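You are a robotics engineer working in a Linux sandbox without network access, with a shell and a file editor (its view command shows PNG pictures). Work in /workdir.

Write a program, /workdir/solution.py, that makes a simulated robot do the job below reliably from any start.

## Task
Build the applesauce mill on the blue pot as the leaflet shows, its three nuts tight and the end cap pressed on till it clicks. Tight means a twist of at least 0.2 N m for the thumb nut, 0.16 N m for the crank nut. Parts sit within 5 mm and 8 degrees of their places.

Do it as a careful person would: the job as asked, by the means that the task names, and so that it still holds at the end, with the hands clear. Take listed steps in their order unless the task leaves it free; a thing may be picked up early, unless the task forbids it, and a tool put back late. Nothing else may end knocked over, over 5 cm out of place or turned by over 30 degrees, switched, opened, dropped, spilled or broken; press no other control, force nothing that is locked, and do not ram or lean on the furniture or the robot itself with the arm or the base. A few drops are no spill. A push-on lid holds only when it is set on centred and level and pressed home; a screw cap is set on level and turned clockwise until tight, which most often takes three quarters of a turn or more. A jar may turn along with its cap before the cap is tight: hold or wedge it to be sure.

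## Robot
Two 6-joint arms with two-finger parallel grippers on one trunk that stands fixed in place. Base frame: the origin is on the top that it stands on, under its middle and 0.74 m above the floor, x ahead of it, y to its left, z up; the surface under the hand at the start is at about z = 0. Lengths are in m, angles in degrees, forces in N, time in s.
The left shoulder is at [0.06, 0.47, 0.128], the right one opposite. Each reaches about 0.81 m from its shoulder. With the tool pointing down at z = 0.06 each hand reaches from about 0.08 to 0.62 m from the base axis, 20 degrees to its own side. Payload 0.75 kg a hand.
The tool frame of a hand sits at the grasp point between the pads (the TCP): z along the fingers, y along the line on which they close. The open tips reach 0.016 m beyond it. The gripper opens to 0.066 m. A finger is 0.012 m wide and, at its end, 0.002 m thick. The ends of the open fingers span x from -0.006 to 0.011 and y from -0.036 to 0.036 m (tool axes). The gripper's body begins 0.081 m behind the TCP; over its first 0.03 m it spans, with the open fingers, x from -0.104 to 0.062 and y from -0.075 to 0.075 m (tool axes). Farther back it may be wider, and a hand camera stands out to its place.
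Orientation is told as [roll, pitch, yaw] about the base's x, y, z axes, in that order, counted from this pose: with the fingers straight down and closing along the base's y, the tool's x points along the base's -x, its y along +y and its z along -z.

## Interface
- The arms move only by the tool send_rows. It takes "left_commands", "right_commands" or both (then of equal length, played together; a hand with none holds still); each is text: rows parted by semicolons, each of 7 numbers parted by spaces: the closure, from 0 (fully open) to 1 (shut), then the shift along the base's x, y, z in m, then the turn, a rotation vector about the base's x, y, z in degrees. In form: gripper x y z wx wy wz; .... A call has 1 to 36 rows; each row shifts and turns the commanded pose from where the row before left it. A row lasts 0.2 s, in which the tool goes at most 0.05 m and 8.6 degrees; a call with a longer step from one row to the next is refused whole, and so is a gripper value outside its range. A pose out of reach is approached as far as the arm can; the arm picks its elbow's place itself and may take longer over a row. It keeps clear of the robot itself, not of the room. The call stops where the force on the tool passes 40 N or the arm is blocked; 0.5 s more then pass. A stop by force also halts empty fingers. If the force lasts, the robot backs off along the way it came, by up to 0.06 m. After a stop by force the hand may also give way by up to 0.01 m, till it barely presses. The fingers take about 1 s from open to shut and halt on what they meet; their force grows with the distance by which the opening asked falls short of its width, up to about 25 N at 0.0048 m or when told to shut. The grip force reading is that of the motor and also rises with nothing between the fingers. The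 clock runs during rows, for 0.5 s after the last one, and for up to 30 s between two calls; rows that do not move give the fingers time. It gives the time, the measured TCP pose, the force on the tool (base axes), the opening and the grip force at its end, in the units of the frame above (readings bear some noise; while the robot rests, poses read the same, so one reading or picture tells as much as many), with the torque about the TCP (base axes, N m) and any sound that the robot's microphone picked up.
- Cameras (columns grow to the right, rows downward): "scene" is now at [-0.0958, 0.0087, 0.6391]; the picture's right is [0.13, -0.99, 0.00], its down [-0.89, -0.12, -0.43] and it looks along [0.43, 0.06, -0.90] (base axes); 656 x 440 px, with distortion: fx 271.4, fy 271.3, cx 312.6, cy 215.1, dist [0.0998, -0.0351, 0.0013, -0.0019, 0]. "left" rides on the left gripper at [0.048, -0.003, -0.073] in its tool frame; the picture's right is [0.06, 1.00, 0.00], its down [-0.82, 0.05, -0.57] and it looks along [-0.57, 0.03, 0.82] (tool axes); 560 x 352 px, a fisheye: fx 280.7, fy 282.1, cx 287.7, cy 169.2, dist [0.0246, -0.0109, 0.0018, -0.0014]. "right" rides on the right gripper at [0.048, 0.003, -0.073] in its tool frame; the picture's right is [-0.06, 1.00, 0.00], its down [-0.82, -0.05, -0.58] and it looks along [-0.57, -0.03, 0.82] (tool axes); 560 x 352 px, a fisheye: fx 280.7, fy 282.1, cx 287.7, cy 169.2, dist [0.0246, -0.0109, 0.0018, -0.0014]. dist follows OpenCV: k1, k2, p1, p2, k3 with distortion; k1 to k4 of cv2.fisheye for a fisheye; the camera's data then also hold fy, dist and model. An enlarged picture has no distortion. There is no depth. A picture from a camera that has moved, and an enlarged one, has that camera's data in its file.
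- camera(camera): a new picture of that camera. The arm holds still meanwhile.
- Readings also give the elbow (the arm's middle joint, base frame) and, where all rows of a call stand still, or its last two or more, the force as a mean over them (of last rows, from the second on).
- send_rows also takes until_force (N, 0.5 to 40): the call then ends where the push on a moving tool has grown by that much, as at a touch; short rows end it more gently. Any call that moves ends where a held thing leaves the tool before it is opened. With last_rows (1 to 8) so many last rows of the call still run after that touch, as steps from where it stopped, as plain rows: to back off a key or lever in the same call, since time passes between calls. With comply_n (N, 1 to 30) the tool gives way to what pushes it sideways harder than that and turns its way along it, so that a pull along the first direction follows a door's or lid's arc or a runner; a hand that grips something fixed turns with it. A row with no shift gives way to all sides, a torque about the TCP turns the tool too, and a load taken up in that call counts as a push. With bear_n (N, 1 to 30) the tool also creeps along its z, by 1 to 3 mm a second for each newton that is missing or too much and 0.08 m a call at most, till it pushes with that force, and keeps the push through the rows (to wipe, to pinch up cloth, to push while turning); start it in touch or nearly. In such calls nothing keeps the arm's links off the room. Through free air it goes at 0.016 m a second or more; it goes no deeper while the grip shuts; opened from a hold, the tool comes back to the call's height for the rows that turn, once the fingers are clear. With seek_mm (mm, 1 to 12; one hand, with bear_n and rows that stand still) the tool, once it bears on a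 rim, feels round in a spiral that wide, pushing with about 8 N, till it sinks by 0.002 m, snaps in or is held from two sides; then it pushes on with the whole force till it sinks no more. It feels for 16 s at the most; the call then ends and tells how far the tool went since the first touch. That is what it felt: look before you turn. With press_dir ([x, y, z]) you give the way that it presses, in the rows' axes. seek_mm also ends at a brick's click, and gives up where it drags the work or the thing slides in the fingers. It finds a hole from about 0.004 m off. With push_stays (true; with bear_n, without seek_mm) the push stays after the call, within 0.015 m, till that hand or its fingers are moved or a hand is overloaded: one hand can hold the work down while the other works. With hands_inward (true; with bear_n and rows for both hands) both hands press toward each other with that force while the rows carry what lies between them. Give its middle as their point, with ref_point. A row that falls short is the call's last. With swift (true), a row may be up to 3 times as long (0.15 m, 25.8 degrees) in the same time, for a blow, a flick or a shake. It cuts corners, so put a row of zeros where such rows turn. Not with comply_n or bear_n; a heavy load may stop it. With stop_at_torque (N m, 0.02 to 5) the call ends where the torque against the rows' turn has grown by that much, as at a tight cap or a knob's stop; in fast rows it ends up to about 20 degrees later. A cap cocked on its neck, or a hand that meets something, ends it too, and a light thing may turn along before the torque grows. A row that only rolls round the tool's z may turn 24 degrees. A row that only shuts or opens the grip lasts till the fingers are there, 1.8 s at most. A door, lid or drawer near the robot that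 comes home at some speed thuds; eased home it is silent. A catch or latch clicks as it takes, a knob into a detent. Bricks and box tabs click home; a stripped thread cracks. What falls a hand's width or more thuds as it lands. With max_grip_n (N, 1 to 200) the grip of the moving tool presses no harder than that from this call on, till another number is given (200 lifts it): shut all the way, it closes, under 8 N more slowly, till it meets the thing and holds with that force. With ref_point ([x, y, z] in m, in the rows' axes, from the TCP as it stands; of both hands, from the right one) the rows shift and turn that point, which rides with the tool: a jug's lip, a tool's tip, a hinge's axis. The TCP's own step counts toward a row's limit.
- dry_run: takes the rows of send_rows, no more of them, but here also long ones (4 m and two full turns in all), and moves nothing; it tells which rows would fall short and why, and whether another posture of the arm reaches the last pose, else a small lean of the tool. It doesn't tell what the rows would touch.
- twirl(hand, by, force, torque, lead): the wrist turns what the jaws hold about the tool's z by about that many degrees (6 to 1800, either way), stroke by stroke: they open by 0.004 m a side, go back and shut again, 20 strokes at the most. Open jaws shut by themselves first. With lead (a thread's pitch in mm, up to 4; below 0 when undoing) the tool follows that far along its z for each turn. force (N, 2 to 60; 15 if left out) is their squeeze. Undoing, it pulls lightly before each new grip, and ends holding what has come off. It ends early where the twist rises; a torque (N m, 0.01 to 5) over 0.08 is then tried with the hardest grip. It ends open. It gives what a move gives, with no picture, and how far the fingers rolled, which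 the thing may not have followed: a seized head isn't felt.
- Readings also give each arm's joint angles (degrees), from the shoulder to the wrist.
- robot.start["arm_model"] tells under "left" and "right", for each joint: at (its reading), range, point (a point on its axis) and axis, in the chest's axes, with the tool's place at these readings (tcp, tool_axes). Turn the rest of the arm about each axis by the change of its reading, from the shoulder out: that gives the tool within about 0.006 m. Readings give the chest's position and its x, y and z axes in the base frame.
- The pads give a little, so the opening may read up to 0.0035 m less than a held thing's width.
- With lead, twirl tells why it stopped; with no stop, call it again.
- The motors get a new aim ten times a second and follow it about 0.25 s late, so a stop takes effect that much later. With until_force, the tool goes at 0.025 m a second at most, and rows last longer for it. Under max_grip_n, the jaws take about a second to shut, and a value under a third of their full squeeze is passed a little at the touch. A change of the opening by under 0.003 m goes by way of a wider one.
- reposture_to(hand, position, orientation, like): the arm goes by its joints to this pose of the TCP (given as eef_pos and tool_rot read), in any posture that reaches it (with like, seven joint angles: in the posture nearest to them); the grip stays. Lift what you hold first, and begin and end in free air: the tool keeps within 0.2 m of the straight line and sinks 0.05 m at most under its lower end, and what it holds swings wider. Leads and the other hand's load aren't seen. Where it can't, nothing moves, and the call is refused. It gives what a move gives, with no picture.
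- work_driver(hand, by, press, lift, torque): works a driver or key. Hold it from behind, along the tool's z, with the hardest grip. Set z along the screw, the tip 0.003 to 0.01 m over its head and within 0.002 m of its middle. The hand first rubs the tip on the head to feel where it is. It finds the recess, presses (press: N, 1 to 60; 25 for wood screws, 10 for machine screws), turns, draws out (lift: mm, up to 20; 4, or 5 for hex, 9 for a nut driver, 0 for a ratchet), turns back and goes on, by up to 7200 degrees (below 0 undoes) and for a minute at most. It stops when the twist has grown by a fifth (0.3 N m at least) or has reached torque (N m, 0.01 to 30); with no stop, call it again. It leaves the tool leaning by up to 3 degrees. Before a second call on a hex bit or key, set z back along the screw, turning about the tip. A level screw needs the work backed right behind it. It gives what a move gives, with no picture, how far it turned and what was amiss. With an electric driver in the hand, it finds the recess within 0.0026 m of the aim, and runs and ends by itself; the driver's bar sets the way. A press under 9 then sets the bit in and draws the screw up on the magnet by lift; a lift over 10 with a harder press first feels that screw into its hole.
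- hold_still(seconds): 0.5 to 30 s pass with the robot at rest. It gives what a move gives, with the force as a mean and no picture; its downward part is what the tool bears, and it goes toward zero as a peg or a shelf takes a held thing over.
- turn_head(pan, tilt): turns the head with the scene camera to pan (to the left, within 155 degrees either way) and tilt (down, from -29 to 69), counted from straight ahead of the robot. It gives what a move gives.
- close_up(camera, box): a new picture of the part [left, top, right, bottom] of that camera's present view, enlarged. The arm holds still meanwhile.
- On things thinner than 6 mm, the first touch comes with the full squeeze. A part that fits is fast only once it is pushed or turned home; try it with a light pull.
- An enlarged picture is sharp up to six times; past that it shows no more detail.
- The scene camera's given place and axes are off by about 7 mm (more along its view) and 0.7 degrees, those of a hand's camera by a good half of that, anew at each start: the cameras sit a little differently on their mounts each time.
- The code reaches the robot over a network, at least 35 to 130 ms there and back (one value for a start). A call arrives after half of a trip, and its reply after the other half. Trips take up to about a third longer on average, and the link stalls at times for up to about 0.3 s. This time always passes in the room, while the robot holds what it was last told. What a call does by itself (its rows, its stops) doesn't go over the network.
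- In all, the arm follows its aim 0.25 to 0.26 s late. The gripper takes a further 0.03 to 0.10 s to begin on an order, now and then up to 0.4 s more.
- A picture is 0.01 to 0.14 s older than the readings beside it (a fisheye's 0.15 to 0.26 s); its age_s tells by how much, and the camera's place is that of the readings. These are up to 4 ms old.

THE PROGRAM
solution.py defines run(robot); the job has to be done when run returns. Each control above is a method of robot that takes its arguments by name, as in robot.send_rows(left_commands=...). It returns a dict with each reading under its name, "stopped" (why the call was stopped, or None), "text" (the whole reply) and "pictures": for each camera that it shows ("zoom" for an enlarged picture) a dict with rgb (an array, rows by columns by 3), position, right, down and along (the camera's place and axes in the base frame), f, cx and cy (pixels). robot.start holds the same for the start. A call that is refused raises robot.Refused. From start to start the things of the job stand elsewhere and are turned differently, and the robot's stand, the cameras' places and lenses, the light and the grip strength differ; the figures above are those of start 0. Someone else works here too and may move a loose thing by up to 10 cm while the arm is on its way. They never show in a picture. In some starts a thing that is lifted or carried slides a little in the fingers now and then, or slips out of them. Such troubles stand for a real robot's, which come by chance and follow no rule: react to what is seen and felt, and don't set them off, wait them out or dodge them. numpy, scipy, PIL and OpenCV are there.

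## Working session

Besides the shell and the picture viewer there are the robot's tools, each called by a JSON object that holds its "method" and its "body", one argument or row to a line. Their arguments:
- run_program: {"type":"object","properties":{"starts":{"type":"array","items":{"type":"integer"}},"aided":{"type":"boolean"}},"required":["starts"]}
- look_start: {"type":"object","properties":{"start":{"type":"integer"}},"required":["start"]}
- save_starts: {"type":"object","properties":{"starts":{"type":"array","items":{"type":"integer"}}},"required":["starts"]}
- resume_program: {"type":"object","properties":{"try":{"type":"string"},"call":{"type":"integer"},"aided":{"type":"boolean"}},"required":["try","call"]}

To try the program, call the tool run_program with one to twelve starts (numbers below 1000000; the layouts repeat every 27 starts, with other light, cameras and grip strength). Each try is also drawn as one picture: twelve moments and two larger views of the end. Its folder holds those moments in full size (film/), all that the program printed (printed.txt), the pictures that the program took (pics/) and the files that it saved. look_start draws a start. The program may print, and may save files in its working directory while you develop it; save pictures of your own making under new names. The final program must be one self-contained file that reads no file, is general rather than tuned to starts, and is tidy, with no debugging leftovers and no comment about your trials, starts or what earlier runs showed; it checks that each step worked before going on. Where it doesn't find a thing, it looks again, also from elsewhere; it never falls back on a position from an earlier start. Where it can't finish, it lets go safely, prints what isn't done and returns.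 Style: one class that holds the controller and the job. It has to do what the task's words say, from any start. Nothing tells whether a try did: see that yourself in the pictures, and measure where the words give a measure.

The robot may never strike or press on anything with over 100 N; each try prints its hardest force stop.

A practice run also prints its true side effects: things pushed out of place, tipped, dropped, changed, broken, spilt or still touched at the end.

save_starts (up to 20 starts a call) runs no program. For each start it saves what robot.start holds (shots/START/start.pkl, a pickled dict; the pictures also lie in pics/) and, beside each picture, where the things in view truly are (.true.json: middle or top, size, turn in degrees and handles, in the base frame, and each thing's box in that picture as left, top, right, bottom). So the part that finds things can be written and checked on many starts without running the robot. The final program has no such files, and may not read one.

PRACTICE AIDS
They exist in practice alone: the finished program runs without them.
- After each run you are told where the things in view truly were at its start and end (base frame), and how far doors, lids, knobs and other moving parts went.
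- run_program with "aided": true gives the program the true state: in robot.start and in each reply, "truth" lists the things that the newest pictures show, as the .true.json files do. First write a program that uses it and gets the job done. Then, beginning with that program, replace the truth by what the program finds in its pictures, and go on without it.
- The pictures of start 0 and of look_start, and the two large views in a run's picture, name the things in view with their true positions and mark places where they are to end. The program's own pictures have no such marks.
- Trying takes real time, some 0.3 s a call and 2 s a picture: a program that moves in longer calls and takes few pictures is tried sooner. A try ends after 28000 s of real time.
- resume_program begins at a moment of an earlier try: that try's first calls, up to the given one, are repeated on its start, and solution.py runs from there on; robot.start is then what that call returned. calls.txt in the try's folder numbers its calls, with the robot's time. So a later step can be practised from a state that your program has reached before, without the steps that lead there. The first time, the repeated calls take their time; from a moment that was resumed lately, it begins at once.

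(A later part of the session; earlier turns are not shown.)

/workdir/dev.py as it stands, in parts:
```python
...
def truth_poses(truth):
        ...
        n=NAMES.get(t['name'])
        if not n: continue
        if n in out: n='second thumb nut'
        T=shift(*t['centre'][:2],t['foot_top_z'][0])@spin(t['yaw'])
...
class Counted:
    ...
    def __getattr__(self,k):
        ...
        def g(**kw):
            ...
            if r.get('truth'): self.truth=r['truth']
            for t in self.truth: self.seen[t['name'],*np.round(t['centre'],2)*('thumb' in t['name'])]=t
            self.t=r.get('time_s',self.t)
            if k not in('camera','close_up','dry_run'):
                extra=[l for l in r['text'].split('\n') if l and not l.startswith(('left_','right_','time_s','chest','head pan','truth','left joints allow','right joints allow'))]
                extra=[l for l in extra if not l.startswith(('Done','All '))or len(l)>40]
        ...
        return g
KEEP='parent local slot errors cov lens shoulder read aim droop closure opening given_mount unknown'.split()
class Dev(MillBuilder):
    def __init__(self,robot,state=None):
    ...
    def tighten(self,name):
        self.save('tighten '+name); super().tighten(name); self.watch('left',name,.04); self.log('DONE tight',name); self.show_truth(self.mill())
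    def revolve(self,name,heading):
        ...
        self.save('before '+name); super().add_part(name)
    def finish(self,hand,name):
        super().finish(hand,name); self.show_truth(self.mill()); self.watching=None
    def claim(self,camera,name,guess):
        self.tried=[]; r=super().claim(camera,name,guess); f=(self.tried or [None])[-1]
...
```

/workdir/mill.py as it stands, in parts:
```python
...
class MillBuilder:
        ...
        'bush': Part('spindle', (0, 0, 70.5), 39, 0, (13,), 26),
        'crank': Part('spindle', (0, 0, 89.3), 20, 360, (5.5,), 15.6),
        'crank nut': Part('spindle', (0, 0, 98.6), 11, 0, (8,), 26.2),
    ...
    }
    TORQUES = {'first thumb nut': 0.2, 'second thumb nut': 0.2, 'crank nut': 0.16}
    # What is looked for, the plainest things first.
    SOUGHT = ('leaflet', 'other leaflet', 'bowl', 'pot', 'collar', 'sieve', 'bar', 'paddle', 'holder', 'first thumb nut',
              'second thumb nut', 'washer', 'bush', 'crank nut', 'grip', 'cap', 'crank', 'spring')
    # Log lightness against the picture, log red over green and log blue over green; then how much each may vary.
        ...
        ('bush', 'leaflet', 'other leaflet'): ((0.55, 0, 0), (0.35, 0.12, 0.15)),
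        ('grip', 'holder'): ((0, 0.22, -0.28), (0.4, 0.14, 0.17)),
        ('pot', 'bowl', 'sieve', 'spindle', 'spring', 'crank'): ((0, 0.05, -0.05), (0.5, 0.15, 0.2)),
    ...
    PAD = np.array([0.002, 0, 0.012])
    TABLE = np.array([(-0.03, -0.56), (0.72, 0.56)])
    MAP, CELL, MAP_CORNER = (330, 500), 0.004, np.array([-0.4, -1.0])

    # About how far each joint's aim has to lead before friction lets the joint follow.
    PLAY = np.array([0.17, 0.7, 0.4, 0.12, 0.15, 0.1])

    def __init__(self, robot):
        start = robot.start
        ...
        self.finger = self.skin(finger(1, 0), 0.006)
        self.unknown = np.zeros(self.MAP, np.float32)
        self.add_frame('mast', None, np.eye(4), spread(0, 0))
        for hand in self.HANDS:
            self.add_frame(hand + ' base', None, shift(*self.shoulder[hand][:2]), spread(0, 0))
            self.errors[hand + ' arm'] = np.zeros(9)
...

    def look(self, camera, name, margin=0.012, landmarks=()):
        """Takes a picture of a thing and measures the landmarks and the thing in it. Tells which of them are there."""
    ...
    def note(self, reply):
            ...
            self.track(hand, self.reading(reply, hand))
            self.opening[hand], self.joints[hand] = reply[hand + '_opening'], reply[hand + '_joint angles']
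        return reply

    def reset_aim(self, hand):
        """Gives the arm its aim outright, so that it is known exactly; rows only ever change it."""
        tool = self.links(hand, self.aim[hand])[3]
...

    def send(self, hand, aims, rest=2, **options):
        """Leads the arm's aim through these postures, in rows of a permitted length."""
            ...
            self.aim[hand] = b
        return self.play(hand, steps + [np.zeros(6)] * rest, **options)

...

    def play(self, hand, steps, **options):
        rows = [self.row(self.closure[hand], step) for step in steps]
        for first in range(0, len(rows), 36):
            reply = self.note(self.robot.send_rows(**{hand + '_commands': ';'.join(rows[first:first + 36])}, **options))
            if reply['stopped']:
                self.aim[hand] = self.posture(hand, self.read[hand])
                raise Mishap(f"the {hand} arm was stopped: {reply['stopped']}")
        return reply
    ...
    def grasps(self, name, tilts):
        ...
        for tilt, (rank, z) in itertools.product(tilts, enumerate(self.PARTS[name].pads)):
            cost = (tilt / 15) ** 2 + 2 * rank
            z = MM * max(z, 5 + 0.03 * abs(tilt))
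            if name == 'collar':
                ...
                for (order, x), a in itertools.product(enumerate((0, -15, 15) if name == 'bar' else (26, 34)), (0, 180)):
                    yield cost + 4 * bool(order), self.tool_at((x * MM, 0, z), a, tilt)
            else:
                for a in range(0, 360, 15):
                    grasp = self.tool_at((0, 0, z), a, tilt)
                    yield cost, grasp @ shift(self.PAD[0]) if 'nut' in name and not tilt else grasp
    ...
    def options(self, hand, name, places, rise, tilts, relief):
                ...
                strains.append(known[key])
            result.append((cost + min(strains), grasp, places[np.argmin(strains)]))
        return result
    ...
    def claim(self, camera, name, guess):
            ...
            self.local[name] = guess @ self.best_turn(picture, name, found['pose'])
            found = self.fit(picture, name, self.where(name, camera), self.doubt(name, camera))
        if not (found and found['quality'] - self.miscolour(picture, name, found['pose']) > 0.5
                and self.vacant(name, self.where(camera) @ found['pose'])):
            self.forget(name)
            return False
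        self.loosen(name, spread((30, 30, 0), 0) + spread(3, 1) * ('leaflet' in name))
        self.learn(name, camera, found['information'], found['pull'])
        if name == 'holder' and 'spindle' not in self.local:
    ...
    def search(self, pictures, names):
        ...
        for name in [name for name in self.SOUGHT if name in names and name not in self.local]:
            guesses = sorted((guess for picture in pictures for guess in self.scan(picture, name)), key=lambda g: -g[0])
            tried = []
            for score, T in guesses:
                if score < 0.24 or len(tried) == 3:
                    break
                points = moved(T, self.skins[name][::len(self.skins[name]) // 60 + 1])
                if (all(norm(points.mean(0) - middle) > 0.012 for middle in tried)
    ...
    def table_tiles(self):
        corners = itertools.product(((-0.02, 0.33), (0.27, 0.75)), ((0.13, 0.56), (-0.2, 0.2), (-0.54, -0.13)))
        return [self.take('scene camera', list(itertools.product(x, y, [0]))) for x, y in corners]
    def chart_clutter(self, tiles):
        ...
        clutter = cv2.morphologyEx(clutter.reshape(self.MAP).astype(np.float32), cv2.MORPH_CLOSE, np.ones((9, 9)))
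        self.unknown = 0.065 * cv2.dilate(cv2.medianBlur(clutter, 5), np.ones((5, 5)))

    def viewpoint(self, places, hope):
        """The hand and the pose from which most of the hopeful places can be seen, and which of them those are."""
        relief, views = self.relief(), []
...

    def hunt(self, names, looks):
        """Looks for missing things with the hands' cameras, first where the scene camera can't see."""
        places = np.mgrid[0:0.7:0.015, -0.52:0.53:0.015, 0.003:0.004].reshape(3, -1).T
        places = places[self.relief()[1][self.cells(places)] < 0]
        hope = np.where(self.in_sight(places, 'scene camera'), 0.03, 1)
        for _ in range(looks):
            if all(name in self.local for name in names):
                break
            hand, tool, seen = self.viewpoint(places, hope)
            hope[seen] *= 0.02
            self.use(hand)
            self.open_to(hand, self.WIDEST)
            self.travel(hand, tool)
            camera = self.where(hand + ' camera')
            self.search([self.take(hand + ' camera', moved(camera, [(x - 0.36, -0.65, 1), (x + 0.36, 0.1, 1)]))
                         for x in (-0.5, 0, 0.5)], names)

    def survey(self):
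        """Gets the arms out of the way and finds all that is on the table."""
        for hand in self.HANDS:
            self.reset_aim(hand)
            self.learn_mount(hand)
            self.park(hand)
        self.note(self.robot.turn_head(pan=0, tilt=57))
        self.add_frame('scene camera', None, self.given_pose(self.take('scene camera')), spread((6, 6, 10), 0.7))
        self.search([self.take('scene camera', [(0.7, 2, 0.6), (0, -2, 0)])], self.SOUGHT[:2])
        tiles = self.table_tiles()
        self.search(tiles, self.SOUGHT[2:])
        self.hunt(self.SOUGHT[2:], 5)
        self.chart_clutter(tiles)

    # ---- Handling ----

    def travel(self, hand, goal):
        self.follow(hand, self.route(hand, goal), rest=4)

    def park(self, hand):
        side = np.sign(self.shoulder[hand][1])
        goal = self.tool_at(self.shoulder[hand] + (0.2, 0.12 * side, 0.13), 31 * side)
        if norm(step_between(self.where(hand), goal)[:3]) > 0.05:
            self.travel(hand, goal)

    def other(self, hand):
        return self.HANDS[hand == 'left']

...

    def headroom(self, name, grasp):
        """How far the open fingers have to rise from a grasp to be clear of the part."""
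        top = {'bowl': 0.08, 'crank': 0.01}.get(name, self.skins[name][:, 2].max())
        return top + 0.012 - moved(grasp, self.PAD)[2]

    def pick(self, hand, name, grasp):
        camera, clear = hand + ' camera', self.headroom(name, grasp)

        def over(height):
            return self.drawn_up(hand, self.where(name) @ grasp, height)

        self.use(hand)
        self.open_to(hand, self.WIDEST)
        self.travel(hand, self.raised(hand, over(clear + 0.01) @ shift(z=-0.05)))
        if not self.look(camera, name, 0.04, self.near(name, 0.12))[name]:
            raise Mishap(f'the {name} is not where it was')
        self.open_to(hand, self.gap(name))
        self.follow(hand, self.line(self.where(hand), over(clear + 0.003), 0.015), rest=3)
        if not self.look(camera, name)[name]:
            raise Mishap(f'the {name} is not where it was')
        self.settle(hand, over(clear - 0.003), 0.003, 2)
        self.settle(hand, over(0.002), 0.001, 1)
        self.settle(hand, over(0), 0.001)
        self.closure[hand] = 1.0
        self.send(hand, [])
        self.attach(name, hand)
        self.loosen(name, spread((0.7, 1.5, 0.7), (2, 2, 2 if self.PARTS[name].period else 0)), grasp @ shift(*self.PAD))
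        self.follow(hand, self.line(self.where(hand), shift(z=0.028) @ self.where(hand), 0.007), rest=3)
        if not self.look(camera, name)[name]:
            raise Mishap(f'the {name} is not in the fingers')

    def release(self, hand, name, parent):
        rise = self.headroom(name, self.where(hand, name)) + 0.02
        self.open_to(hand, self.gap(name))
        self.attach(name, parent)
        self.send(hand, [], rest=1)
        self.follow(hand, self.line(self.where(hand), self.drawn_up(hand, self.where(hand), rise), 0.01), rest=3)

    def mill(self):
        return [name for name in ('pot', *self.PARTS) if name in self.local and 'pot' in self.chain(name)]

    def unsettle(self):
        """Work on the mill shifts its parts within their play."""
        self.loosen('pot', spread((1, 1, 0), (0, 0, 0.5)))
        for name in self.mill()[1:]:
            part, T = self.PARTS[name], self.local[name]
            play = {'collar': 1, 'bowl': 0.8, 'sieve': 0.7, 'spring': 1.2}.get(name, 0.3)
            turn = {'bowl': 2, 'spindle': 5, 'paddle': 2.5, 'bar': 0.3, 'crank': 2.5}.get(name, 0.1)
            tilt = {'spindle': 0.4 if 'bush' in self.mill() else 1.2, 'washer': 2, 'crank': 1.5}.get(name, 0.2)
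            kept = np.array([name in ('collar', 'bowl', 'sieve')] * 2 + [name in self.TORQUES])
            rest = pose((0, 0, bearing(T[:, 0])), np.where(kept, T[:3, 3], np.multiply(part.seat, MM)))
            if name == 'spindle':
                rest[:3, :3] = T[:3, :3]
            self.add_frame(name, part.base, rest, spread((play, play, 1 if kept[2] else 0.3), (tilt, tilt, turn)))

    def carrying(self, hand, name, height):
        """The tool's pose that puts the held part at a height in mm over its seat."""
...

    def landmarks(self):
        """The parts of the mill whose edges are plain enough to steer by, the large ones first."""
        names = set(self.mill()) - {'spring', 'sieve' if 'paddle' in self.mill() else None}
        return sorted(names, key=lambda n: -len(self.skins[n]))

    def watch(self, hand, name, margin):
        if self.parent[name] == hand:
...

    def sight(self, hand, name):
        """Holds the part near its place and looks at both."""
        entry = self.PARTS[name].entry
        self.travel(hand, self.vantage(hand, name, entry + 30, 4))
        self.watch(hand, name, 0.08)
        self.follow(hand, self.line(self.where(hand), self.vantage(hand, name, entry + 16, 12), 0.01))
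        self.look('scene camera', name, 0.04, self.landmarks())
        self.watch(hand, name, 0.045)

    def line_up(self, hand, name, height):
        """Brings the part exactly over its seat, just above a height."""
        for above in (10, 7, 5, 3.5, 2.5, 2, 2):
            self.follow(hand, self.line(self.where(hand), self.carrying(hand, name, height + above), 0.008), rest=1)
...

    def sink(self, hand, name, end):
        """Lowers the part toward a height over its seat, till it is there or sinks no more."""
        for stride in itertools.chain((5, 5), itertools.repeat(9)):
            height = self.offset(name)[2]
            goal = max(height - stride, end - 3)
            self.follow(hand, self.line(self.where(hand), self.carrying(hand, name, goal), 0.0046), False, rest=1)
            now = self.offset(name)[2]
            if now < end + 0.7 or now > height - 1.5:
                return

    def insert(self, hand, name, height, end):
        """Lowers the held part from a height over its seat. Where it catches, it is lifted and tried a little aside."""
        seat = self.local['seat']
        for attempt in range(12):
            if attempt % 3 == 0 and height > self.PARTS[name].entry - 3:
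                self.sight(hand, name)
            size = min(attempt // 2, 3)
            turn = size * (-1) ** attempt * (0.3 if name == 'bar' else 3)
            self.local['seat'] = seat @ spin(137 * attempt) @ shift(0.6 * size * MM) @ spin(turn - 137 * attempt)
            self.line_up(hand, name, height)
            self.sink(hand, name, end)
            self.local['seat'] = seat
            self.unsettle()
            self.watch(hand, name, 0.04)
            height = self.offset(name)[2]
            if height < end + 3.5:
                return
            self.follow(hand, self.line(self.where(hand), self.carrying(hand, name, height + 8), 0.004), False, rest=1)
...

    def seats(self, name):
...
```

View /workdir/v/a.jpg

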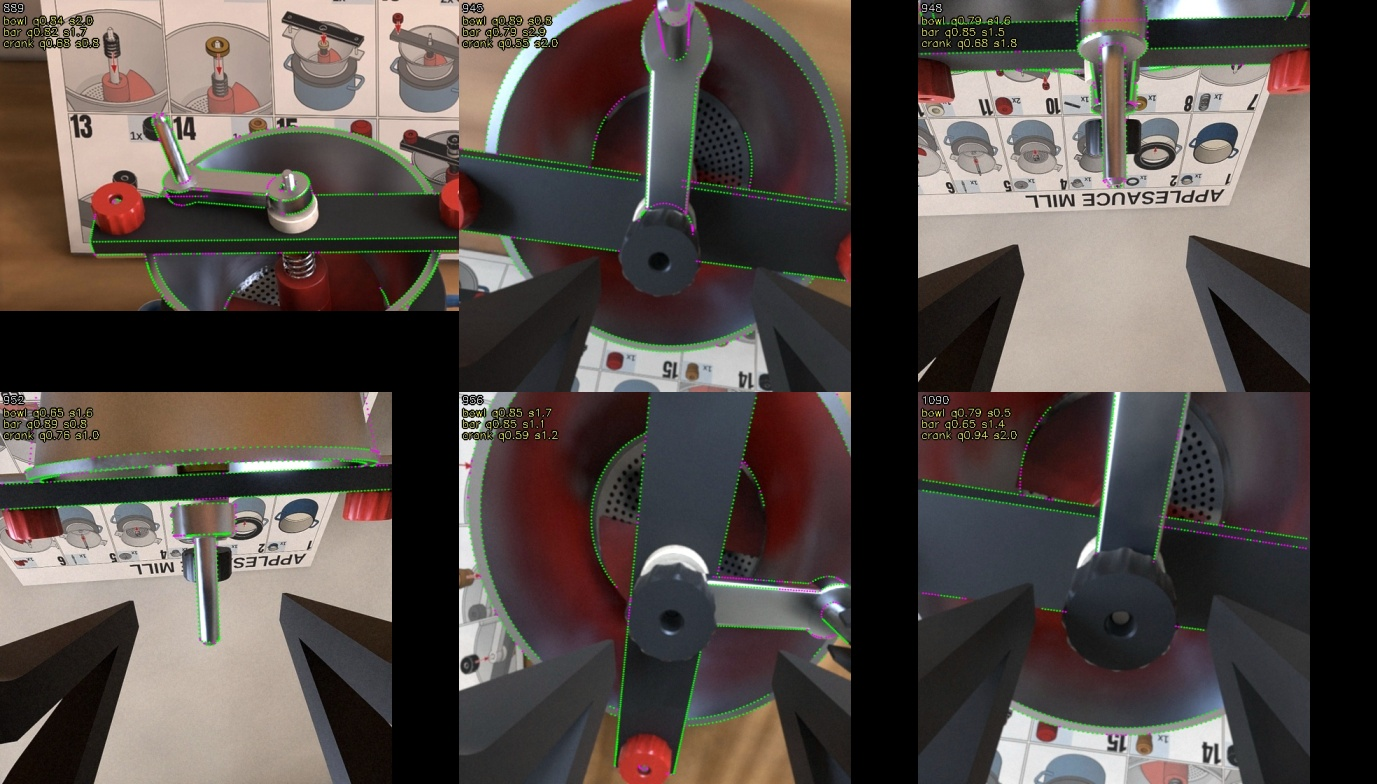

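```bash
cd /workdir && cat t_plan.py | head -40; cat > t1.py <<'EOF'
from dev import *
import json,glob
P={}
for s in range(27):
    seen={}
    for f in glob.glob('shots/%d/pics/*.true.json'%s):
        j=json.load(open(f)); j=j if isinstance(j,list) else j.get('things',j)
        for t in j: seen[t['name'],tuple(t['centre'])]=t
    TP=truth_poses(list(seen.values()))
    for n,T in TP.items(): P.setdefault(n[-9:],[]).append(T[:2,3])
    if len(TP)<16: print(s,'missing',set(MillBuilder.PARTS)-set(TP))
for n,p in P.items(): print(n,np.min(p,0),np.max(p,0))
EOF
python3 t1.py
```

```text
from dev import *
import json
LF={0:(.53,.08),1:(.5,.15),2:(.56,.12),3:(.535,.08),4:(.54,.1),5:(.52,.1),6:(.565,.17),7:(.52,.01),8:(.497,.093),9:(.565,.08),10:(.493,.075),11:(.555,.15),12:(.52,.13),13:(.51,.04),14:(.545,.08),15:(.585,.12),16:(.52,.06),17:(.56,.08),18:(.55,.11),19:(.5,.14),20:(.52,.02),21:(.58,.1),22:(.565,.1),23:(.565,.13),24:(.515,.09),25:(.535,.08),26:(.54,.1)}
def world(S,cls=MillBuilder):
    class R: start=pickle.load(open(f'shots/{S}/start.pkl','rb'))
    m=cls(R); TP=truth_poses(json.load(open(f'shots/{S}/pics/000_scene.true.json'))['things'])
    TP['holder']=TP['spindle']@shift(z=-.005); TP['leaflet']=shift(*LF[S%27])
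    for n,T in TP.items(): m.add_frame(n,None,T,spread(1,1))
    return m
if __name__=='__main__':
  for S in map(int,sys.argv[1:]):
    m=world(S); t=time.time(); print(S,end=' ')
    for n,p in m.PARTS.items():
        if n not in m.local: print(n,'MISSING',end=' '); continue
        seat=m.where(p.base)@shift(*np.multiply(p.seat,MM))
        if n=='bowl': seat=pose((0,0,bearing(seat[:3,3]-m.shoulder['left'])+90),seat[:3,3])
        ends=[seat@spin(a) for a in range(0,360,15 if p.period==0 or n=='spindle' else 90 if p.base=='spindle' else 180)]
        tilts=(0,15,30,45,60,-15,-30)
        d=[m.best_move(h,n,[m.where(n)],ends,p.entry*MM+.012,(0,) if 'nut' in n else tilts) for h in (m.HANDS if n in('collar','spindle','bowl') else ['left'])]
        d=min(d,key=lambda x:x[0])
        s='%s%.0f/t%.0f'%(d[1][0],d[0],180-lean(d[2]))
        if d[0]>70:
            pk=min([(o[0],h,180-lean(o[1])) for h in m.HANDS for o in m.options(h,n,[m.where(n)],.03,tilts,m.relief([n]))])
            pt=min([(o[0],180-lean(o[1])) for o in m.options('left',n,ends,p.entry*MM+.012,(0,) if 'nut' in n else tilts,m.relief([n]))])
            s=('' if d[0]==np.inf else s)+'[%s%.0f/t%.0f>%.0f/t%.0f]'%(pk[1][0],pk[0],pk[2],*pt)
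        print(n[:3]+n[-1]+':'+s,end=' ',flush=True)
        m.add_frame(n,None,seat,spread(1,1))
    print('%.0fs'%(time.time()-t))
8 missing {'grip'}
10 missing {'spindle'}
pot [0.15 0.05] [0.42 0.18]
collar [ 0.15 -0.17] [ 0.33 -0.04]
bowl [0.35 0.31] [0.56 0.54]
sieve [0.05 0.07] [0.4  0.51]
spindle [ 0.37 -0.36] [ 0.58 -0.16]
paddle [ 0.06 -0.35] [ 0.34 -0.1 ]
spring [ 0.2  -0.43] [ 0.62 -0.02]
washer [0.04 0.07] [0.46 0.54]
bar [ 0.38 -0.25] [ 0.56 -0.06]
bush [0.03 0.02] [0.51 0.53]
crank [ 0.14 -0.37] [0.67 0.25]
grip [ 0.03 -0.4 ] [ 0.68 -0.01]
thumb nut [0.03 0.02] [0.47 0.58]
crank nut [ 0.15 -0.43] [0.63 0.12]
cap [ 0.02 -0.43] [0.61 0.04]
holder [ 0.47 -0.29] [ 0.47 -0.29]
```

View /workdir/runs/025_start129/film.png

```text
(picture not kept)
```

```bash
cd /workdir && cp -r src src_025 && cat > e1.py <<'EOF'
from ed import *
# ---- head
sub('00',"""
    # About how far each joint's aim has to lead before friction lets the joint follow.
    PLAY = np.array([0.17, 0.7, 0.4, 0.12, 0.15, 0.1])
""","")
sub('00',"TABLE = np.array([(-0.03, -0.56), (0.72, 0.56)])","TILTS = (0, 15, 30, 45, 60, -15, -30)\n    TABLE = np.array([(-0.03, -0.58), (0.74, 0.62)])")
sub('00',"('grip', 'holder'): ((0, 0.22, -0.28), (0.4, 0.14, 0.17))","('grip', 'holder'): ((0, 0.22, -0.28), (0.5, 0.18, 0.24))")
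sub('00',"Part('spindle', (0, 0, 89.3), 20,","Part('spindle', (0, 0, 89), 20,")
sub('00',"""        self.unknown = np.zeros(self.MAP, np.float32)
""","""        self.unknown = np.zeros(self.MAP, np.float32)
        self.origin, self.misses, self.setbacks = {}, [], 0
        self.thread, self.clicked = dict.fromkeys(self.TORQUES, self.THREAD), False
""")
sub('00',"""'crank nut': 0.16}
""","""'crank nut': 0.16}
    # A nut starts so many mm, and as many turns, above its seat.
    THREAD = 6
""")
# ---- motion
sub('30',"""reply[hand + '_joint angles']
        return reply
""","""reply[hand + '_joint angles']
        heard = str(reply.get('heard'))
        self.clicked = (self.clicked or 'snap' in heard or 'click' in heard) and 'pop' not in heard
        return reply
""")
method('30','lead','''
    def slack(self, posture):
        """How far each joint's aim has to lead against gravity, and how much farther till friction lets it follow."""
        reach = np.sin(np.radians(np.cumsum(posture[[1, 2, 4]]))) @ (self.UPPER_ARM, self.FOREARM, self.WRIST / 3)
        return np.array([0, 0.28 - 3.4 * reach, -0.4, 0, 0, 0]), np.array([0.16, 0.25 + 1.6 * reach, 0.4, 0.12, 0.15, 0.1])

    def lead(self, hand):
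        """How far each joint's aim is ahead of the joint; beyond the joint's play, this tells of a contact."""
        posture = self.posture(hand, self.read[hand])
        return self.aim[hand] - self.droop[hand] - self.slack(posture)[0] - posture

    def relax(self, hand):
        self.send(hand, [self.aim[hand] - self.lead(hand)], rest=1)
''')
method('30','follow','''
    def follow(self, hand, tools, free=True, rest=2):
        """Takes the hand through these true poses, leading each joint by its play. Free moves teach the droop."""
        last, lead, aims = self.posture(hand, self.read[hand]), self.lead(hand), []
        for tool in tools:
            posture = self.posture(hand, self.as_read(hand, tool))
            sag, play = self.slack(posture)
            lead = np.clip(lead + 4 * (posture - last), -play, play)
            aims.append(posture + self.droop[hand] + sag + lead)
            last = posture
        reply = self.send(hand, aims, rest)
        lead, play = self.lead(hand), self.slack(last)[1]
        if abs(lead).max() > 9:
            raise Mishap(f'the {hand} arm falls short of its goal')
        if free:
            self.droop[hand] += lead - np.clip(lead, -play, play)
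        return reply
''')
sub('30',"def send(self, hand, aims, rest=2, **options):","def send(self, hand, aims, rest=2):")
sub('30',"* rest, **options)","* rest)")
sub('30',"def play(self, hand, steps, **options):","def play(self, hand, steps):")
sub('30',"first + 36])}, **options))","first + 36])}))")
sub('30',"""                self.aim[hand] = self.posture(hand, self.read[hand])
                raise""","""                raise""")
# ---- vision
method('20','look','''
    def refind(self, picture, name, frame, changes, leeway):
        """If a thing fits poorly, tries these changes of a frame that carries it, and keeps one that is clearly better."""
        camera, before, covariance = picture['camera'], self.local[frame], self.cov.copy()

        def evidence(change):
            self.local[frame] = before @ change
            found = self.fit(picture, name, self.where(name, camera), self.doubt(name, camera))
            return (found['support'] - 0.55).sum() if found else 0

        if evidence(np.eye(4)) < -3:
            self.loosen(frame, leeway)
            if evidence(max(changes, key=evidence)) > 10:
                return
        self.local[frame], self.cov = before, covariance

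    def look(self, camera, name, margin=0.012, landmarks=()):
        """Takes a picture of a thing and measures the landmarks and the thing in it. Tells which of them are there."""
        picture = self.take(camera, self.around(name, margin))
        names, there = [n for n in landmarks if n != name] + [name], {}
        for n in names:
            if picture and n in ('bar', 'crank') and n in self.mill():
                turns = [spin(a) for a in range(0, self.PARTS[n].period, 9)]
                self.refind(picture, n, self.parent[n], turns, spread((2, 2, 0), (0, 0, 4)))
            there[n] = picture and self.measure(picture, n, roomy=n == name)
        return there
''')
sub('20',"turns = [spin(a) for a in range(0, self.PARTS[n].period, 9)]","turns = [spin(a - self.PARTS[n].period / 2) for a in range(0, self.PARTS[n].period, 9)]")
# ---- planning
sub('40',"""            cost = (tilt / 15) ** 2 + 2 * rank
""","""            cost = (tilt / 15) ** 2 + 2 * rank
""")
sub('40',"""                    yield cost + 4 * bool(order), self.tool_at((x * MM, 0, z), a, tilt)
""","""                    yield cost + 4 * bool(order), self.tool_at((x * MM, 0, z), a, tilt)
                for a in range(0, 360, 30) if name == 'crank' else ():
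                    yield cost + 30, self.tool_at((0.06, 0, 0.028), a, tilt)
""")
sub('40',"""            result.append((cost + min(strains), grasp,""","""            result.append((cost + min(strains) + self.random.uniform(0, 3 * self.setbacks), grasp,""")
# ---- search
sub('50',"""            found = self.fit(picture, name, self.where(name, camera), self.doubt(name, camera))
        if not (found""","""            found = self.fit(picture, name, self.where(name, camera), self.doubt(name, camera))
        if found and name == 'crank':
            turn = pose((0, 0, 180), (0.06, 0, 0))
            other = self.fit(picture, name, self.where(name, camera) @ turn, self.doubt(name, camera))
            if other and other['quality'] > found['quality']:
                found, self.local[name] = other, guess @ turn
        if not (found""")
sub('50',"""            guesses = sorted((guess for picture in pictures for guess in self.scan(picture, name)), key=lambda g: -g[0])
            tried = []
            for score, T in guesses:
                if score < 0.24 or len(tried) == 3:
                    break
""","""            guesses = [guess for picture in pictures for guess in self.scan(picture, name) if guess[0] > 0.24]
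            tried = []
            for _, T in sorted(guesses, key=lambda g: (sum(norm(g[1][:2, 3] - p) < 0.015 for p in self.misses), -g[0])):
                if len(tried) == 3 + self.setbacks:
                    break
""")
sub('50',"((0.13, 0.56), (-0.2, 0.2), (-0.54, -0.13))","((0.17, 0.62), (-0.19, 0.24), (-0.56, -0.12))")
sub('50',"""        self.unknown = 0.065 * cv2.dilate(cv2.medianBlur(clutter, 5), np.ones((5, 5)))
""","""        self.unknown = 0.065 * cv2.dilate(cv2.medianBlur(clutter, 5), np.ones((5, 5)))
        # Behind the hindmost thing there may be a wall.
        self.unknown[np.flatnonzero((self.relief()[0] >= 0).any(1))[-1]:] = 0.4
""")
method('50','hunt','''
    def hunt(self, names, looks):
        """Looks for missing things with the hands' cameras, first where the scene camera can't see or a thing was last."""
        (x0, y0), (x1, y1) = self.TABLE
        places = np.mgrid[x0 + 0.03:x1 - 0.02:0.015, y0 + 0.05:y1 - 0.02:0.015, 0.003:0.004].reshape(3, -1).T
        places = places[self.relief()[1][self.cells(places)] < 0]
        hope = np.where(self.in_sight(places, 'scene camera'), 0.03, 1)
        for name in set(names) & set(self.origin):
            hope[norm((places - self.origin[name][:3, 3])[:, :2], axis=1) < 0.13] *= 40
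        for _ in range(looks):
            if all(name in self.local for name in names):
                break
            hand, tool, seen = self.viewpoint(places, hope)
            hope[seen] *= 0.02
            self.use(hand)
            self.open_to(hand, self.WIDEST)
            self.travel(hand, tool)
            camera = self.where(hand + ' camera')
            self.search([self.take(hand + ' camera', moved(camera, [(x - 0.36, -0.65, 1), (x + 0.36, 0.1, 1)]))
                         for x in (-0.5, 0, 0.5)], names)

    def lose(self, name):
        """Notes that a thing is not where it was believed to be."""
        name = 'holder' if self.parent[name] == 'holder' else name
        self.origin[name] = self.where(name)
        self.misses.append(self.origin[name][:2, 3])
        self.forget(name)

    def locate(self, name):
        """Finds a missing thing: near where it was last, anywhere on the table, or at last from close by."""
        if name == 'spindle':
            self.forget('holder')
        name = 'holder' if name == 'spindle' else name
        for hand in self.HANDS:
            self.park(hand)
        if name in self.origin:
            corners = np.array(list(itertools.product((-0.13, 0.13), (-0.13, 0.13), [0])))
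            picture = self.take('scene camera', corners + self.origin[name][:3, 3] * (1, 1, 0))
            if picture:
                self.search([picture], [name])
        if name not in self.local:
            self.search(self.table_tiles(), [name])
        self.hunt([name], 12)
        if name not in self.local:
            raise Mishap(f'the {name} is nowhere to be seen')
''')
sub('50',"self.hunt(self.SOUGHT[2:], 5)","self.hunt(self.SOUGHT[2:], 4)")
# ---- job
method('60','travel','''
    def travel(self, hand, goal):
        self.droop[hand] *= 0.5
        self.follow(hand, self.route(hand, goal), rest=4)
''')
sub('60',"""            self.travel(hand, goal)

    def other""","""            self.travel(hand, goal)
            self.reset_aim(hand)

    def other""")
method('60','headroom','''
    def headroom(self, name, grasp):
        """How far the open fingers have to rise from a grasp to be clear of the part."""
        points = self.skins[name] - moved(grasp, self.PAD)
        return points[norm(points[:, :2], axis=1) < 0.02, 2].max(initial=0) + 0.012

    def withdraw(self, hand):
        """Draws the hand up till its fingers and its load are clear of all that is under them."""
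        tool = self.where(hand)
        points = moved(tool, np.vstack([self.load(hand), self.skin(self.shape(hand)[:6], 0.006)]))
        rise = (np.maximum(self.relief()[2][self.cells(points)], 0) - points[:, 2]).max() + 0.015
        if rise > 0:
            self.follow(hand, self.line(tool, self.drawn_up(hand, tool, rise), 0.007))
''')
method('60','pick','''
    def pick(self, hand, name, grasp):
        clear = self.headroom(name, grasp)

        def over(height):
            return self.drawn_up(hand, self.where(name) @ grasp, height)

        def check(*view):
            if not self.look(hand + ' camera', name, *view)[name]:
                self.lose(name)
                raise Mishap(f'the {name} is not where it was')

        self.use(hand)
        self.open_to(hand, self.WIDEST)
        self.travel(hand, self.raised(hand, over(clear + 0.01) @ shift(z=-0.05)))
        check(0.04, self.near(name, 0.12))
        self.open_to(hand, self.gap(name))
        self.follow(hand, self.line(self.where(hand), over(clear + 0.003), 0.015), rest=3)
        check()
        self.settle(hand, over(clear - 0.003), 0.003, 2)
        self.settle(hand, over(0.002), 0.001, 1)
        self.settle(hand, over(0), 0.001)
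        self.closure[hand] = 1.0
        self.send(hand, [])
        self.origin[name] = self.where(name)
        self.attach(name, hand)
        self.loosen(name, spread((0.7, 1.5, 0.7), (2, 2, 2 if self.PARTS[name].period else 0)), grasp @ shift(*self.PAD))
        self.follow(hand, self.line(self.where(hand), shift(z=0.028) @ self.where(hand), 0.007), rest=3)
        if self.empty(hand) or not self.look(hand + ' camera', name)[name]:
            raise Mishap(f'the {name} is not in the fingers')

    def empty(self, hand):
        return self.opening[hand] < 0.0008
''')
method('60','unsettle','''
    def unsettle(self):
        """Work on the mill shifts its parts within their play."""
        self.loosen('pot', spread((1, 1, 0), (0, 0, 0.2)))
        for name in self.mill()[1:]:
            part, T = self.PARTS[name], self.local[name]
            play = {'collar': 1, 'bowl': 0.8, 'sieve': 0.7, 'spring': 1.2, 'grip': 0.5}.get(name, 0.3)
            turn = {'bowl': 2, 'spindle': 5, 'paddle': 2.5, 'bar': 0.3, 'crank': 2.5}.get(name, 0.1)
            tilt = {'spindle': 1.2, 'paddle': 1.5, 'washer': 2, 'bush': 1, 'crank': 2, 'grip': 1, 'cap': 2}.get(name, 0.2)
            kept = np.array([name in ('collar', 'bowl', 'sieve')] * 2 + [name in (*self.TORQUES, 'cap')])
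            rest = pose((0, 0, bearing(T[:, 0])), np.where(kept, T[:3, 3], np.multiply(part.seat, MM)))
            if name in ('spindle', 'crank'):
                rest[:3, :3] = T[:3, :3]
            self.add_frame(name, part.base, rest, spread((play, play, 1 if kept[2] else 0.4), (tilt, tilt, turn)))
''')
method('60','landmarks','''
    def landmarks(self):
        """The parts of the mill whose edges are plain enough to steer by, the plainest first."""
        names = set(self.mill()) - ({'collar', 'sieve', 'spring'} if 'paddle' in self.mill() else set())
        return sorted(names, key=lambda n: (n != 'bar', n == 'pot', -len(self.skins[n])))
''')
method('60','sight','''
    def sight(self, hand, name):
        """Holds the part near its place and looks at both."""
        entry = self.PARTS[name].entry
        self.travel(hand, self.vantage(hand, name, entry + 30, 4))
        views = [self.watch(hand, name, 0.08)]
        self.follow(hand, self.line(self.where(hand), self.vantage(hand, name, entry + 16, 12), 0.01))
        views += [self.look('scene camera', name, 0.04, self.landmarks()), self.watch(hand, name, 0.045)]
        for thing in (name, self.landmarks()[0]):
            if self.empty(hand) or not any(view[thing] for view in views):
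                raise Mishap(f'the {thing} is not where it should be')
''')
method('60','sink','''
    def sink(self, hand, name, end):
        """Lowers the part toward a height over its seat, till it is there or sinks no more."""
        for stride in itertools.chain((5, 7), itertools.repeat(9)):
            height = self.offset(name)[2]
            goal = max(height - stride, end - 3)
            self.follow(hand, self.line(self.where(hand), self.carrying(hand, name, goal), 0.0046), False, rest=1)
            now = self.offset(name)[2]
            if now < end + 0.7 or (now > height - 1.5 and stride > 5):
                return
''')
method('60','insert','''
    def insert(self, hand, name, height, end):
        """Lowers the held part from a height over its seat. Where it catches, it is lifted and tried a little aside."""
        for attempt in range(16):
            if attempt % 3 == 0 and height > self.PARTS[name].entry - 3:
                self.sight(hand, name)
            seat, size = self.local['seat'], np.sqrt(attempt // 2)
            turn = size * (-1) ** attempt * {'bar': 0.3, 'paddle': 3.5, 'crank': 3.5}.get(name, 0)
            self.local['seat'] = seat @ spin(137 * attempt) @ shift(0.6 * size * MM) @ spin(turn - 137 * attempt)
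            self.line_up(hand, name, height)
            self.sink(hand, name, end)
            self.local['seat'] = seat
            self.unsettle()
            self.watch(hand, name, 0.04)
            height = self.offset(name)[2]
            if height < end + 3.5 or self.clicked:
                return
            self.follow(hand, self.line(self.where(hand), shift(z=0.008) @ self.where(hand), 0.004), False, rest=1)
        raise Mishap(f'the {name} does not go onto its seat')
''')
sub('60',"""        relief, best = self.relief(but=[name]), []
        free = cv2.distanceTransform((relief[0] < 0).astype(np.uint8), cv2.DIST_L2, 5) * self.CELL
        tall = cv2.distanceTransform((relief[0] < 0.06).astype(np.uint8), cv2.DIST_L2, 5) * self.CELL
""","""        heights, best = self.relief(but=[name])[0], []
        free, tall, known = (cv2.distanceTransform(mask.astype(np.uint8), cv2.DIST_L2, 5) * self.CELL
                             for mask in (heights < 0, heights < 0.06, self.unknown == 0))
""")
sub('60',"""                best.append((min(free[cells].min(), 0.04) + 0.3""","""                best.append((min(free[cells].min(), known[cells].min() + 0.01, 0.04) + 0.3""")
sub('60',"self.travel(hand, shift(z=0.02) @ place @ self.where(hand, name))","self.travel(hand, shift(z=0.025) @ place @ self.where(hand, name))")
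method('60','fetch','''
    def fetch(self, name):
        """Gets the part into the hand that is to fit it, if need be by way of the table's middle. Gives that hand."""
        part = self.PARTS[name]
        hands = self.HANDS if name in ('collar', 'bowl', 'spindle') else ['left']
        rise, tilts = (part.entry + 12) * MM, self.TILTS[:1 if name in self.TORQUES else None]
        for relayed in (False, True):
            ends = [self.where(part.base) @ seat for seat in self.seats(name)]
            cost, hand, grasp, end = min((self.best_move(h, name, [self.where(name)], ends, rise, tilts) for h in hands),
                                         key=lambda move: move[0])
            if cost < np.inf and (len(hands) == 2 or (180 - lean(grasp) < 20 and cost < 60)) or relayed:
                break
            moves = [(np.inf, None, None, None)]
            for place in self.relay_spot(name)[:40:4] if name != 'spindle' else ():
                places = [place @ spin(a) for a in range(0, 360, part.period or 15)]
                onward = self.best_move('left', name, [place], ends, rise, tilts[:2])[0]
                moves += [(move[0] + onward, *move[1:]) for move in
                          (self.best_move(h, name, [self.where(name)], places, 0.03, self.TILTS) for h in self.HANDS)]
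            detour, helper, hold, place = min(moves, key=lambda move: move[0])
            if detour == np.inf:
                break
            self.pick(helper, name, hold)
            self.set_down(helper, name, place)
        if cost == np.inf:
            raise Mishap(f'no hand can bring the {name} to the mill')
        self.add_frame('seat', part.base, inv(self.where(part.base)) @ end, spread(0, 0))
        self.pick(hand, name, grasp)
        return hand
''')
method('60','add_part','''
    def add_part(self, name):
        for thing in ('pot', name):
            if thing not in self.local:
                self.locate(thing)
        if name in self.mill():
            return self.inspect(name)
        hand, height = self.parent[name] if self.parent[name] in self.HANDS else self.fetch(name), self.PARTS[name].entry
        self.clicked = False
        if name in ('washer', 'bush'):
            # Once they are on the spindle, these parts draw it to the middle, where the bar's hole is.
            self.insert(hand, name, height, 13)
            self.attach('seat', 'bar' if name == 'bush' else 'bowl')
            seat, height = self.local['seat'], 10
            self.add_frame('seat', self.parent['seat'], pose((0, 0, bearing(seat[:, 0])), (0, 0, seat[2, 3])), spread(0, 0))
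        self.insert(hand, name, height, self.THREAD if name in self.TORQUES else 0)
        self.release(hand, name, self.PARTS[name].base)
        if name == 'crank':
            # Till its nut is on, the crank hangs down toward its pin.
            self.local[name] = self.local[name] @ pose((0, 8, 0))
        self.loosen(name, spread(1, 1.5))
        self.inspect(name, self.watch(hand, name, 0.04)[name])
''')
method('60','finish','''
    def inspect(self, name, seen=False):
        """Makes sure that a part which has been let go sits in its place."""
        part = self.PARTS[name]
        if not (seen and name in (*self.TORQUES, 'cap')):
            for hand in self.HANDS:
                self.park(hand)
            seen = self.look('scene camera', name, 0.05, self.landmarks())[name] is not False or seen
        if not seen:
            self.lose(name)
            raise Mishap(f'the {name} is not on the mill')
        self.unsettle()
''')
sub('60',"""        self.send('left', [self.posture('left', self.read['left']) + self.droop['left']], rest=1)
""","""        self.relax('left')
        if self.empty('left'):
            raise Mishap(f'the fingers miss the {name}')
""")
sub('60',"""    def let_go(self, name, rise=0.0):
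""","""    def let_go(self, name, rise=0.0):
        self.relax('left')
""")
sub('60'," + 0.006 * (name == 'crank')","",0)
method('60','revolve','''
    def revolve(self, name, heading):
        """Turns the bar with the bowl, or the crank by its nut, to a heading."""
        handle, base = 'crank nut' if name == 'crank' else name, self.PARTS[name].base
        for _ in range(4):
            angle = wrapped(heading - self.heading(name))
            if abs(angle) < 4:
                return
            self.use('left')
            roll = np.clip(angle / 2 + wrapped(self.outward(name) - self.heading(name) - angle / 2, 180), -160, 160)
            self.grip_on_axis(handle, self.PARTS[handle].pads[0] + 1, roll)
            angle = roll - np.clip(roll - wrapped(heading - self.heading(name)), -160, 160)
            self.roll('left', -angle, 5)
            self.local[base] = self.local[base] @ spin(angle)
            self.let_go(handle, 0.04)
            self.unsettle()
            self.watch('left', name, 0.04)
        raise Mishap(f'the {name} does not turn')

    def align(self, name):
        """Turns the bar, or the crank, into line with the pot's handles, as the leaflet draws them."""
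        near, line = (self.heading('bar'), 'pot') if name == 'bar' else (self.outward('bar') + 180, 'bar')
        self.revolve(name, near + wrapped(self.heading(line) - near, 180))
''')
method('60','tighten','''
    def screw_down(self, name):
        """Runs a nut down in long strokes, then turns it step by step till it is tight, with a third to spare."""
        part, goal, idle = self.PARTS[name], 1.35 * self.TORQUES[name], [0.05]
        for _ in range(14):
            self.grip_on_axis(name, 9 - 0.4 * self.thread[name], -150)
            height = min(self.thread[name], self.local[name][2, 3] / MM - part.seat[2] + 1.2)
            turned, torque = np.clip(360 * (height - 0.6), 0, 300), 0
            self.thread[name] = max(height - 300 / 360, 0)
            if turned:
                idle.append(self.roll('left', turned, 18))
            while turned < 300 and self.opening['left'] > (part.width - 2.5) * MM:
                step = np.clip(60 * (goal - torque), 2.5, 15)
                turned, torque = turned + step, self.roll('left', step, 8) - np.median(idle)
                if torque > goal:
                    torque = np.mean([self.roll('left', 0, 1) for _ in range(3)]) - np.median(idle)
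                if torque > goal:
                    return self.let_go(name, 0.04)
            self.let_go(name)
        raise Mishap(f'the {name} does not get tight')

    def tighten(self, name):
        if name == 'crank nut':
            self.hold_crank()
        self.screw_down(name)
        self.unsettle()
        self.watch('left', name, 0.05)
        if name == 'crank nut':
            self.free_crank()

    def press_cap(self):
        """Presses the cap on, no harder than it takes to hear it click."""
        if not self.clicked:
            self.grip_on_axis('cap', 7, wrapped(self.outward('cap') - self.heading('crank'), 180))
            start, down = self.where('left'), -self.where('crank')[:3, 2]
            for depth in np.arange(0.003, 0.026, 0.002):
                if not self.clicked:
                    self.follow('left', [shift(*down * depth) @ start], False, rest=1)
            self.let_go('cap', 0.04)
            self.unsettle()
            self.watch('left', 'cap', 0.06)
        if not self.clicked:
            raise Mishap('the cap does not click')
''')
method('60','build','''
    # ---- The job ----

    def recover(self, for_good=False):
        """After a mishap: gets the hands clear, puts back what they still hold, and looks at the mill afresh."""
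        self.note(self.robot.hold_still(seconds=1))
        for hand in self.HANDS:
            if self.held(hand) and self.empty(hand):
                self.lose(self.held(hand)[0])
            self.droop[hand][:] = 0
            self.aim[hand] = self.aim[hand] - self.lead(hand)
            if not self.held(hand):
                self.open_to(hand, self.opening[hand] + 0.012)
                self.send(hand, [])
            self.reset_aim(hand)
            self.withdraw(hand)
            for name in self.held(hand):
                if for_good or name != 'spindle':
                    self.set_down(hand, name, self.origin[name])
            self.park(hand)
        if 'pot' in self.local:
            self.unsettle()
            top = [name for name in self.mill() if name in ('pot', 'collar', 'bowl')][-1]
            shifts = [shift(x, y) for x, y in itertools.product(np.arange(-0.1, 0.11, 0.05), repeat=2)]
            self.refind(self.take('scene camera', self.around(top, 0.1)), top, 'pot', shifts, spread((20, 20, 0), (0, 0, 5)))
            self.look('scene camera', top, 0.04, self.landmarks())

    def persist(self, step, *arguments):
        """Does a step, and after a mishap does it over. Tells whether it got done."""
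        for self.setbacks in range(6):
            try:
                if self.setbacks:
                    self.recover()
                step(*arguments)
                return True
            except Exception as problem:
                self.report(problem)
        return False

    @staticmethod
    def report(problem):
        print(f'Setback: {problem}.')

    def steps(self):
        """The job's steps, each as a description, a method and its arguments."""
        yield 'find the parts', self.survey
        for name in self.PARTS:
            yield f'fit the {name}', self.add_part, name
            if name in self.TORQUES:
                yield f'tighten the {name}', self.tighten, name
            if name == 'second thumb nut':
                yield "line the bar up with the pot's handles", self.align, 'bar'
            if name == 'crank nut':
                yield 'line the crank up with the bar', self.align, 'crank'
        yield 'press the cap on', self.press_cap
        yield 'leave the crank in line with the bar', self.align, 'crank'

    def build(self):
        steps, undone = list(self.steps()), []
        while steps:
            description, step, *arguments = steps.pop(0)
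            if not self.persist(step, *arguments):
                undone.append(description)
                self.persist(self.recover, True)
                if step != self.align:
                    undone, steps = undone + [later[0] for later in steps], []
        for hand in self.HANDS:
            self.persist(self.park, hand)
        print('Not done: ' + '; '.join(undone) + '.' if undone else 'The mill is built.')


def run(robot):
    MillBuilder(robot).build()
''')
sub('60',"""        part = self.PARTS[name]
        if not (seen and""","""        if not (seen and""")
# ---- dev
sub('dev.py',"""    def finish(self,hand,name):
        super().finish(hand,name); self.show_truth(self.mill()); self.watching=None
""","""    def inspect(self,name,*a):
        try: super().inspect(name,*a)
        finally: self.watching=None
        self.show_truth(self.mill())
    def survey(self):
        super().survey(); self.check_survey()
    def report(self,problem):
        import traceback; self.flush(); self.watching=None; self.log('MISHAP',repr(problem)); self.save('mishap %d'%self.robot.n); traceback.print_exc(file=self.f)
        self.mishaps=getattr(self,'mishaps',0)+1
        if self.mishaps>9: raise SystemExit
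    def press_cap(self):
        self.save('press'); super().press_cap(); self.log('DONE click'); self.show_truth(self.mill())
    def refind(self,picture,name,frame,*a):
        b=self.local[frame]; t=time.time(); super().refind(picture,name,frame,*a)
        if time.time()-t>.7 or b is not self.local[frame]: self.log('REFIND',name,(untwist(inv(b)@self.local[frame])*[1e3,1e3,1e3,57,57,57])[[0,1,5]].round(),'%.1fs'%(time.time()-t))
""")
sub('dev.py',"super().tighten(name); self.watch('left',name,.04);","super().tighten(name);")
sub('dev.py',"""            for t in self.truth: self.seen[""","""            for t in self.truth:
                o=self.seen.get((t['name'],)); n=NAMES.get(t['name'])
                if o and n and norm(np.subtract(o['centre'],t['centre']))>.006 and max(t['foot_top_z'][0],o['foot_top_z'][0])<.002 and self._o.parent.get(n) not in('left','right'): self._o.log('MOVED',n,o['centre'],t['centre'],t['tilt'])
                self.seen[""")
sub('dev.py',"if not n: continue\n        if n in out","if not n: continue\n        if n in out")
sub('sm.sh' if 0 else 'dev.py',"KEEP='parent local slot errors cov lens shoulder read aim droop closure opening given_mount unknown'.split()\n","")
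EOF
python3 e1.py && ./build.sh && sed -i 's/SURVEY|LINE|PICK|MISHAP|TEXT|DONE/SURVEY|LINE|PICK|MISHAP|TEXT|DONE|MOVED|REFIND/' sm.sh && cat > full.py <<'EOF'
import sys; sys.path.insert(0,'/workdir')
from dev import *
def run(robot):
    Dev(robot).build()
EOF
python3 -c "import dev"; python3 -m pyflakes mill.py 2>&1 | head
```

```text
python3.13: No module named pyflakes
```

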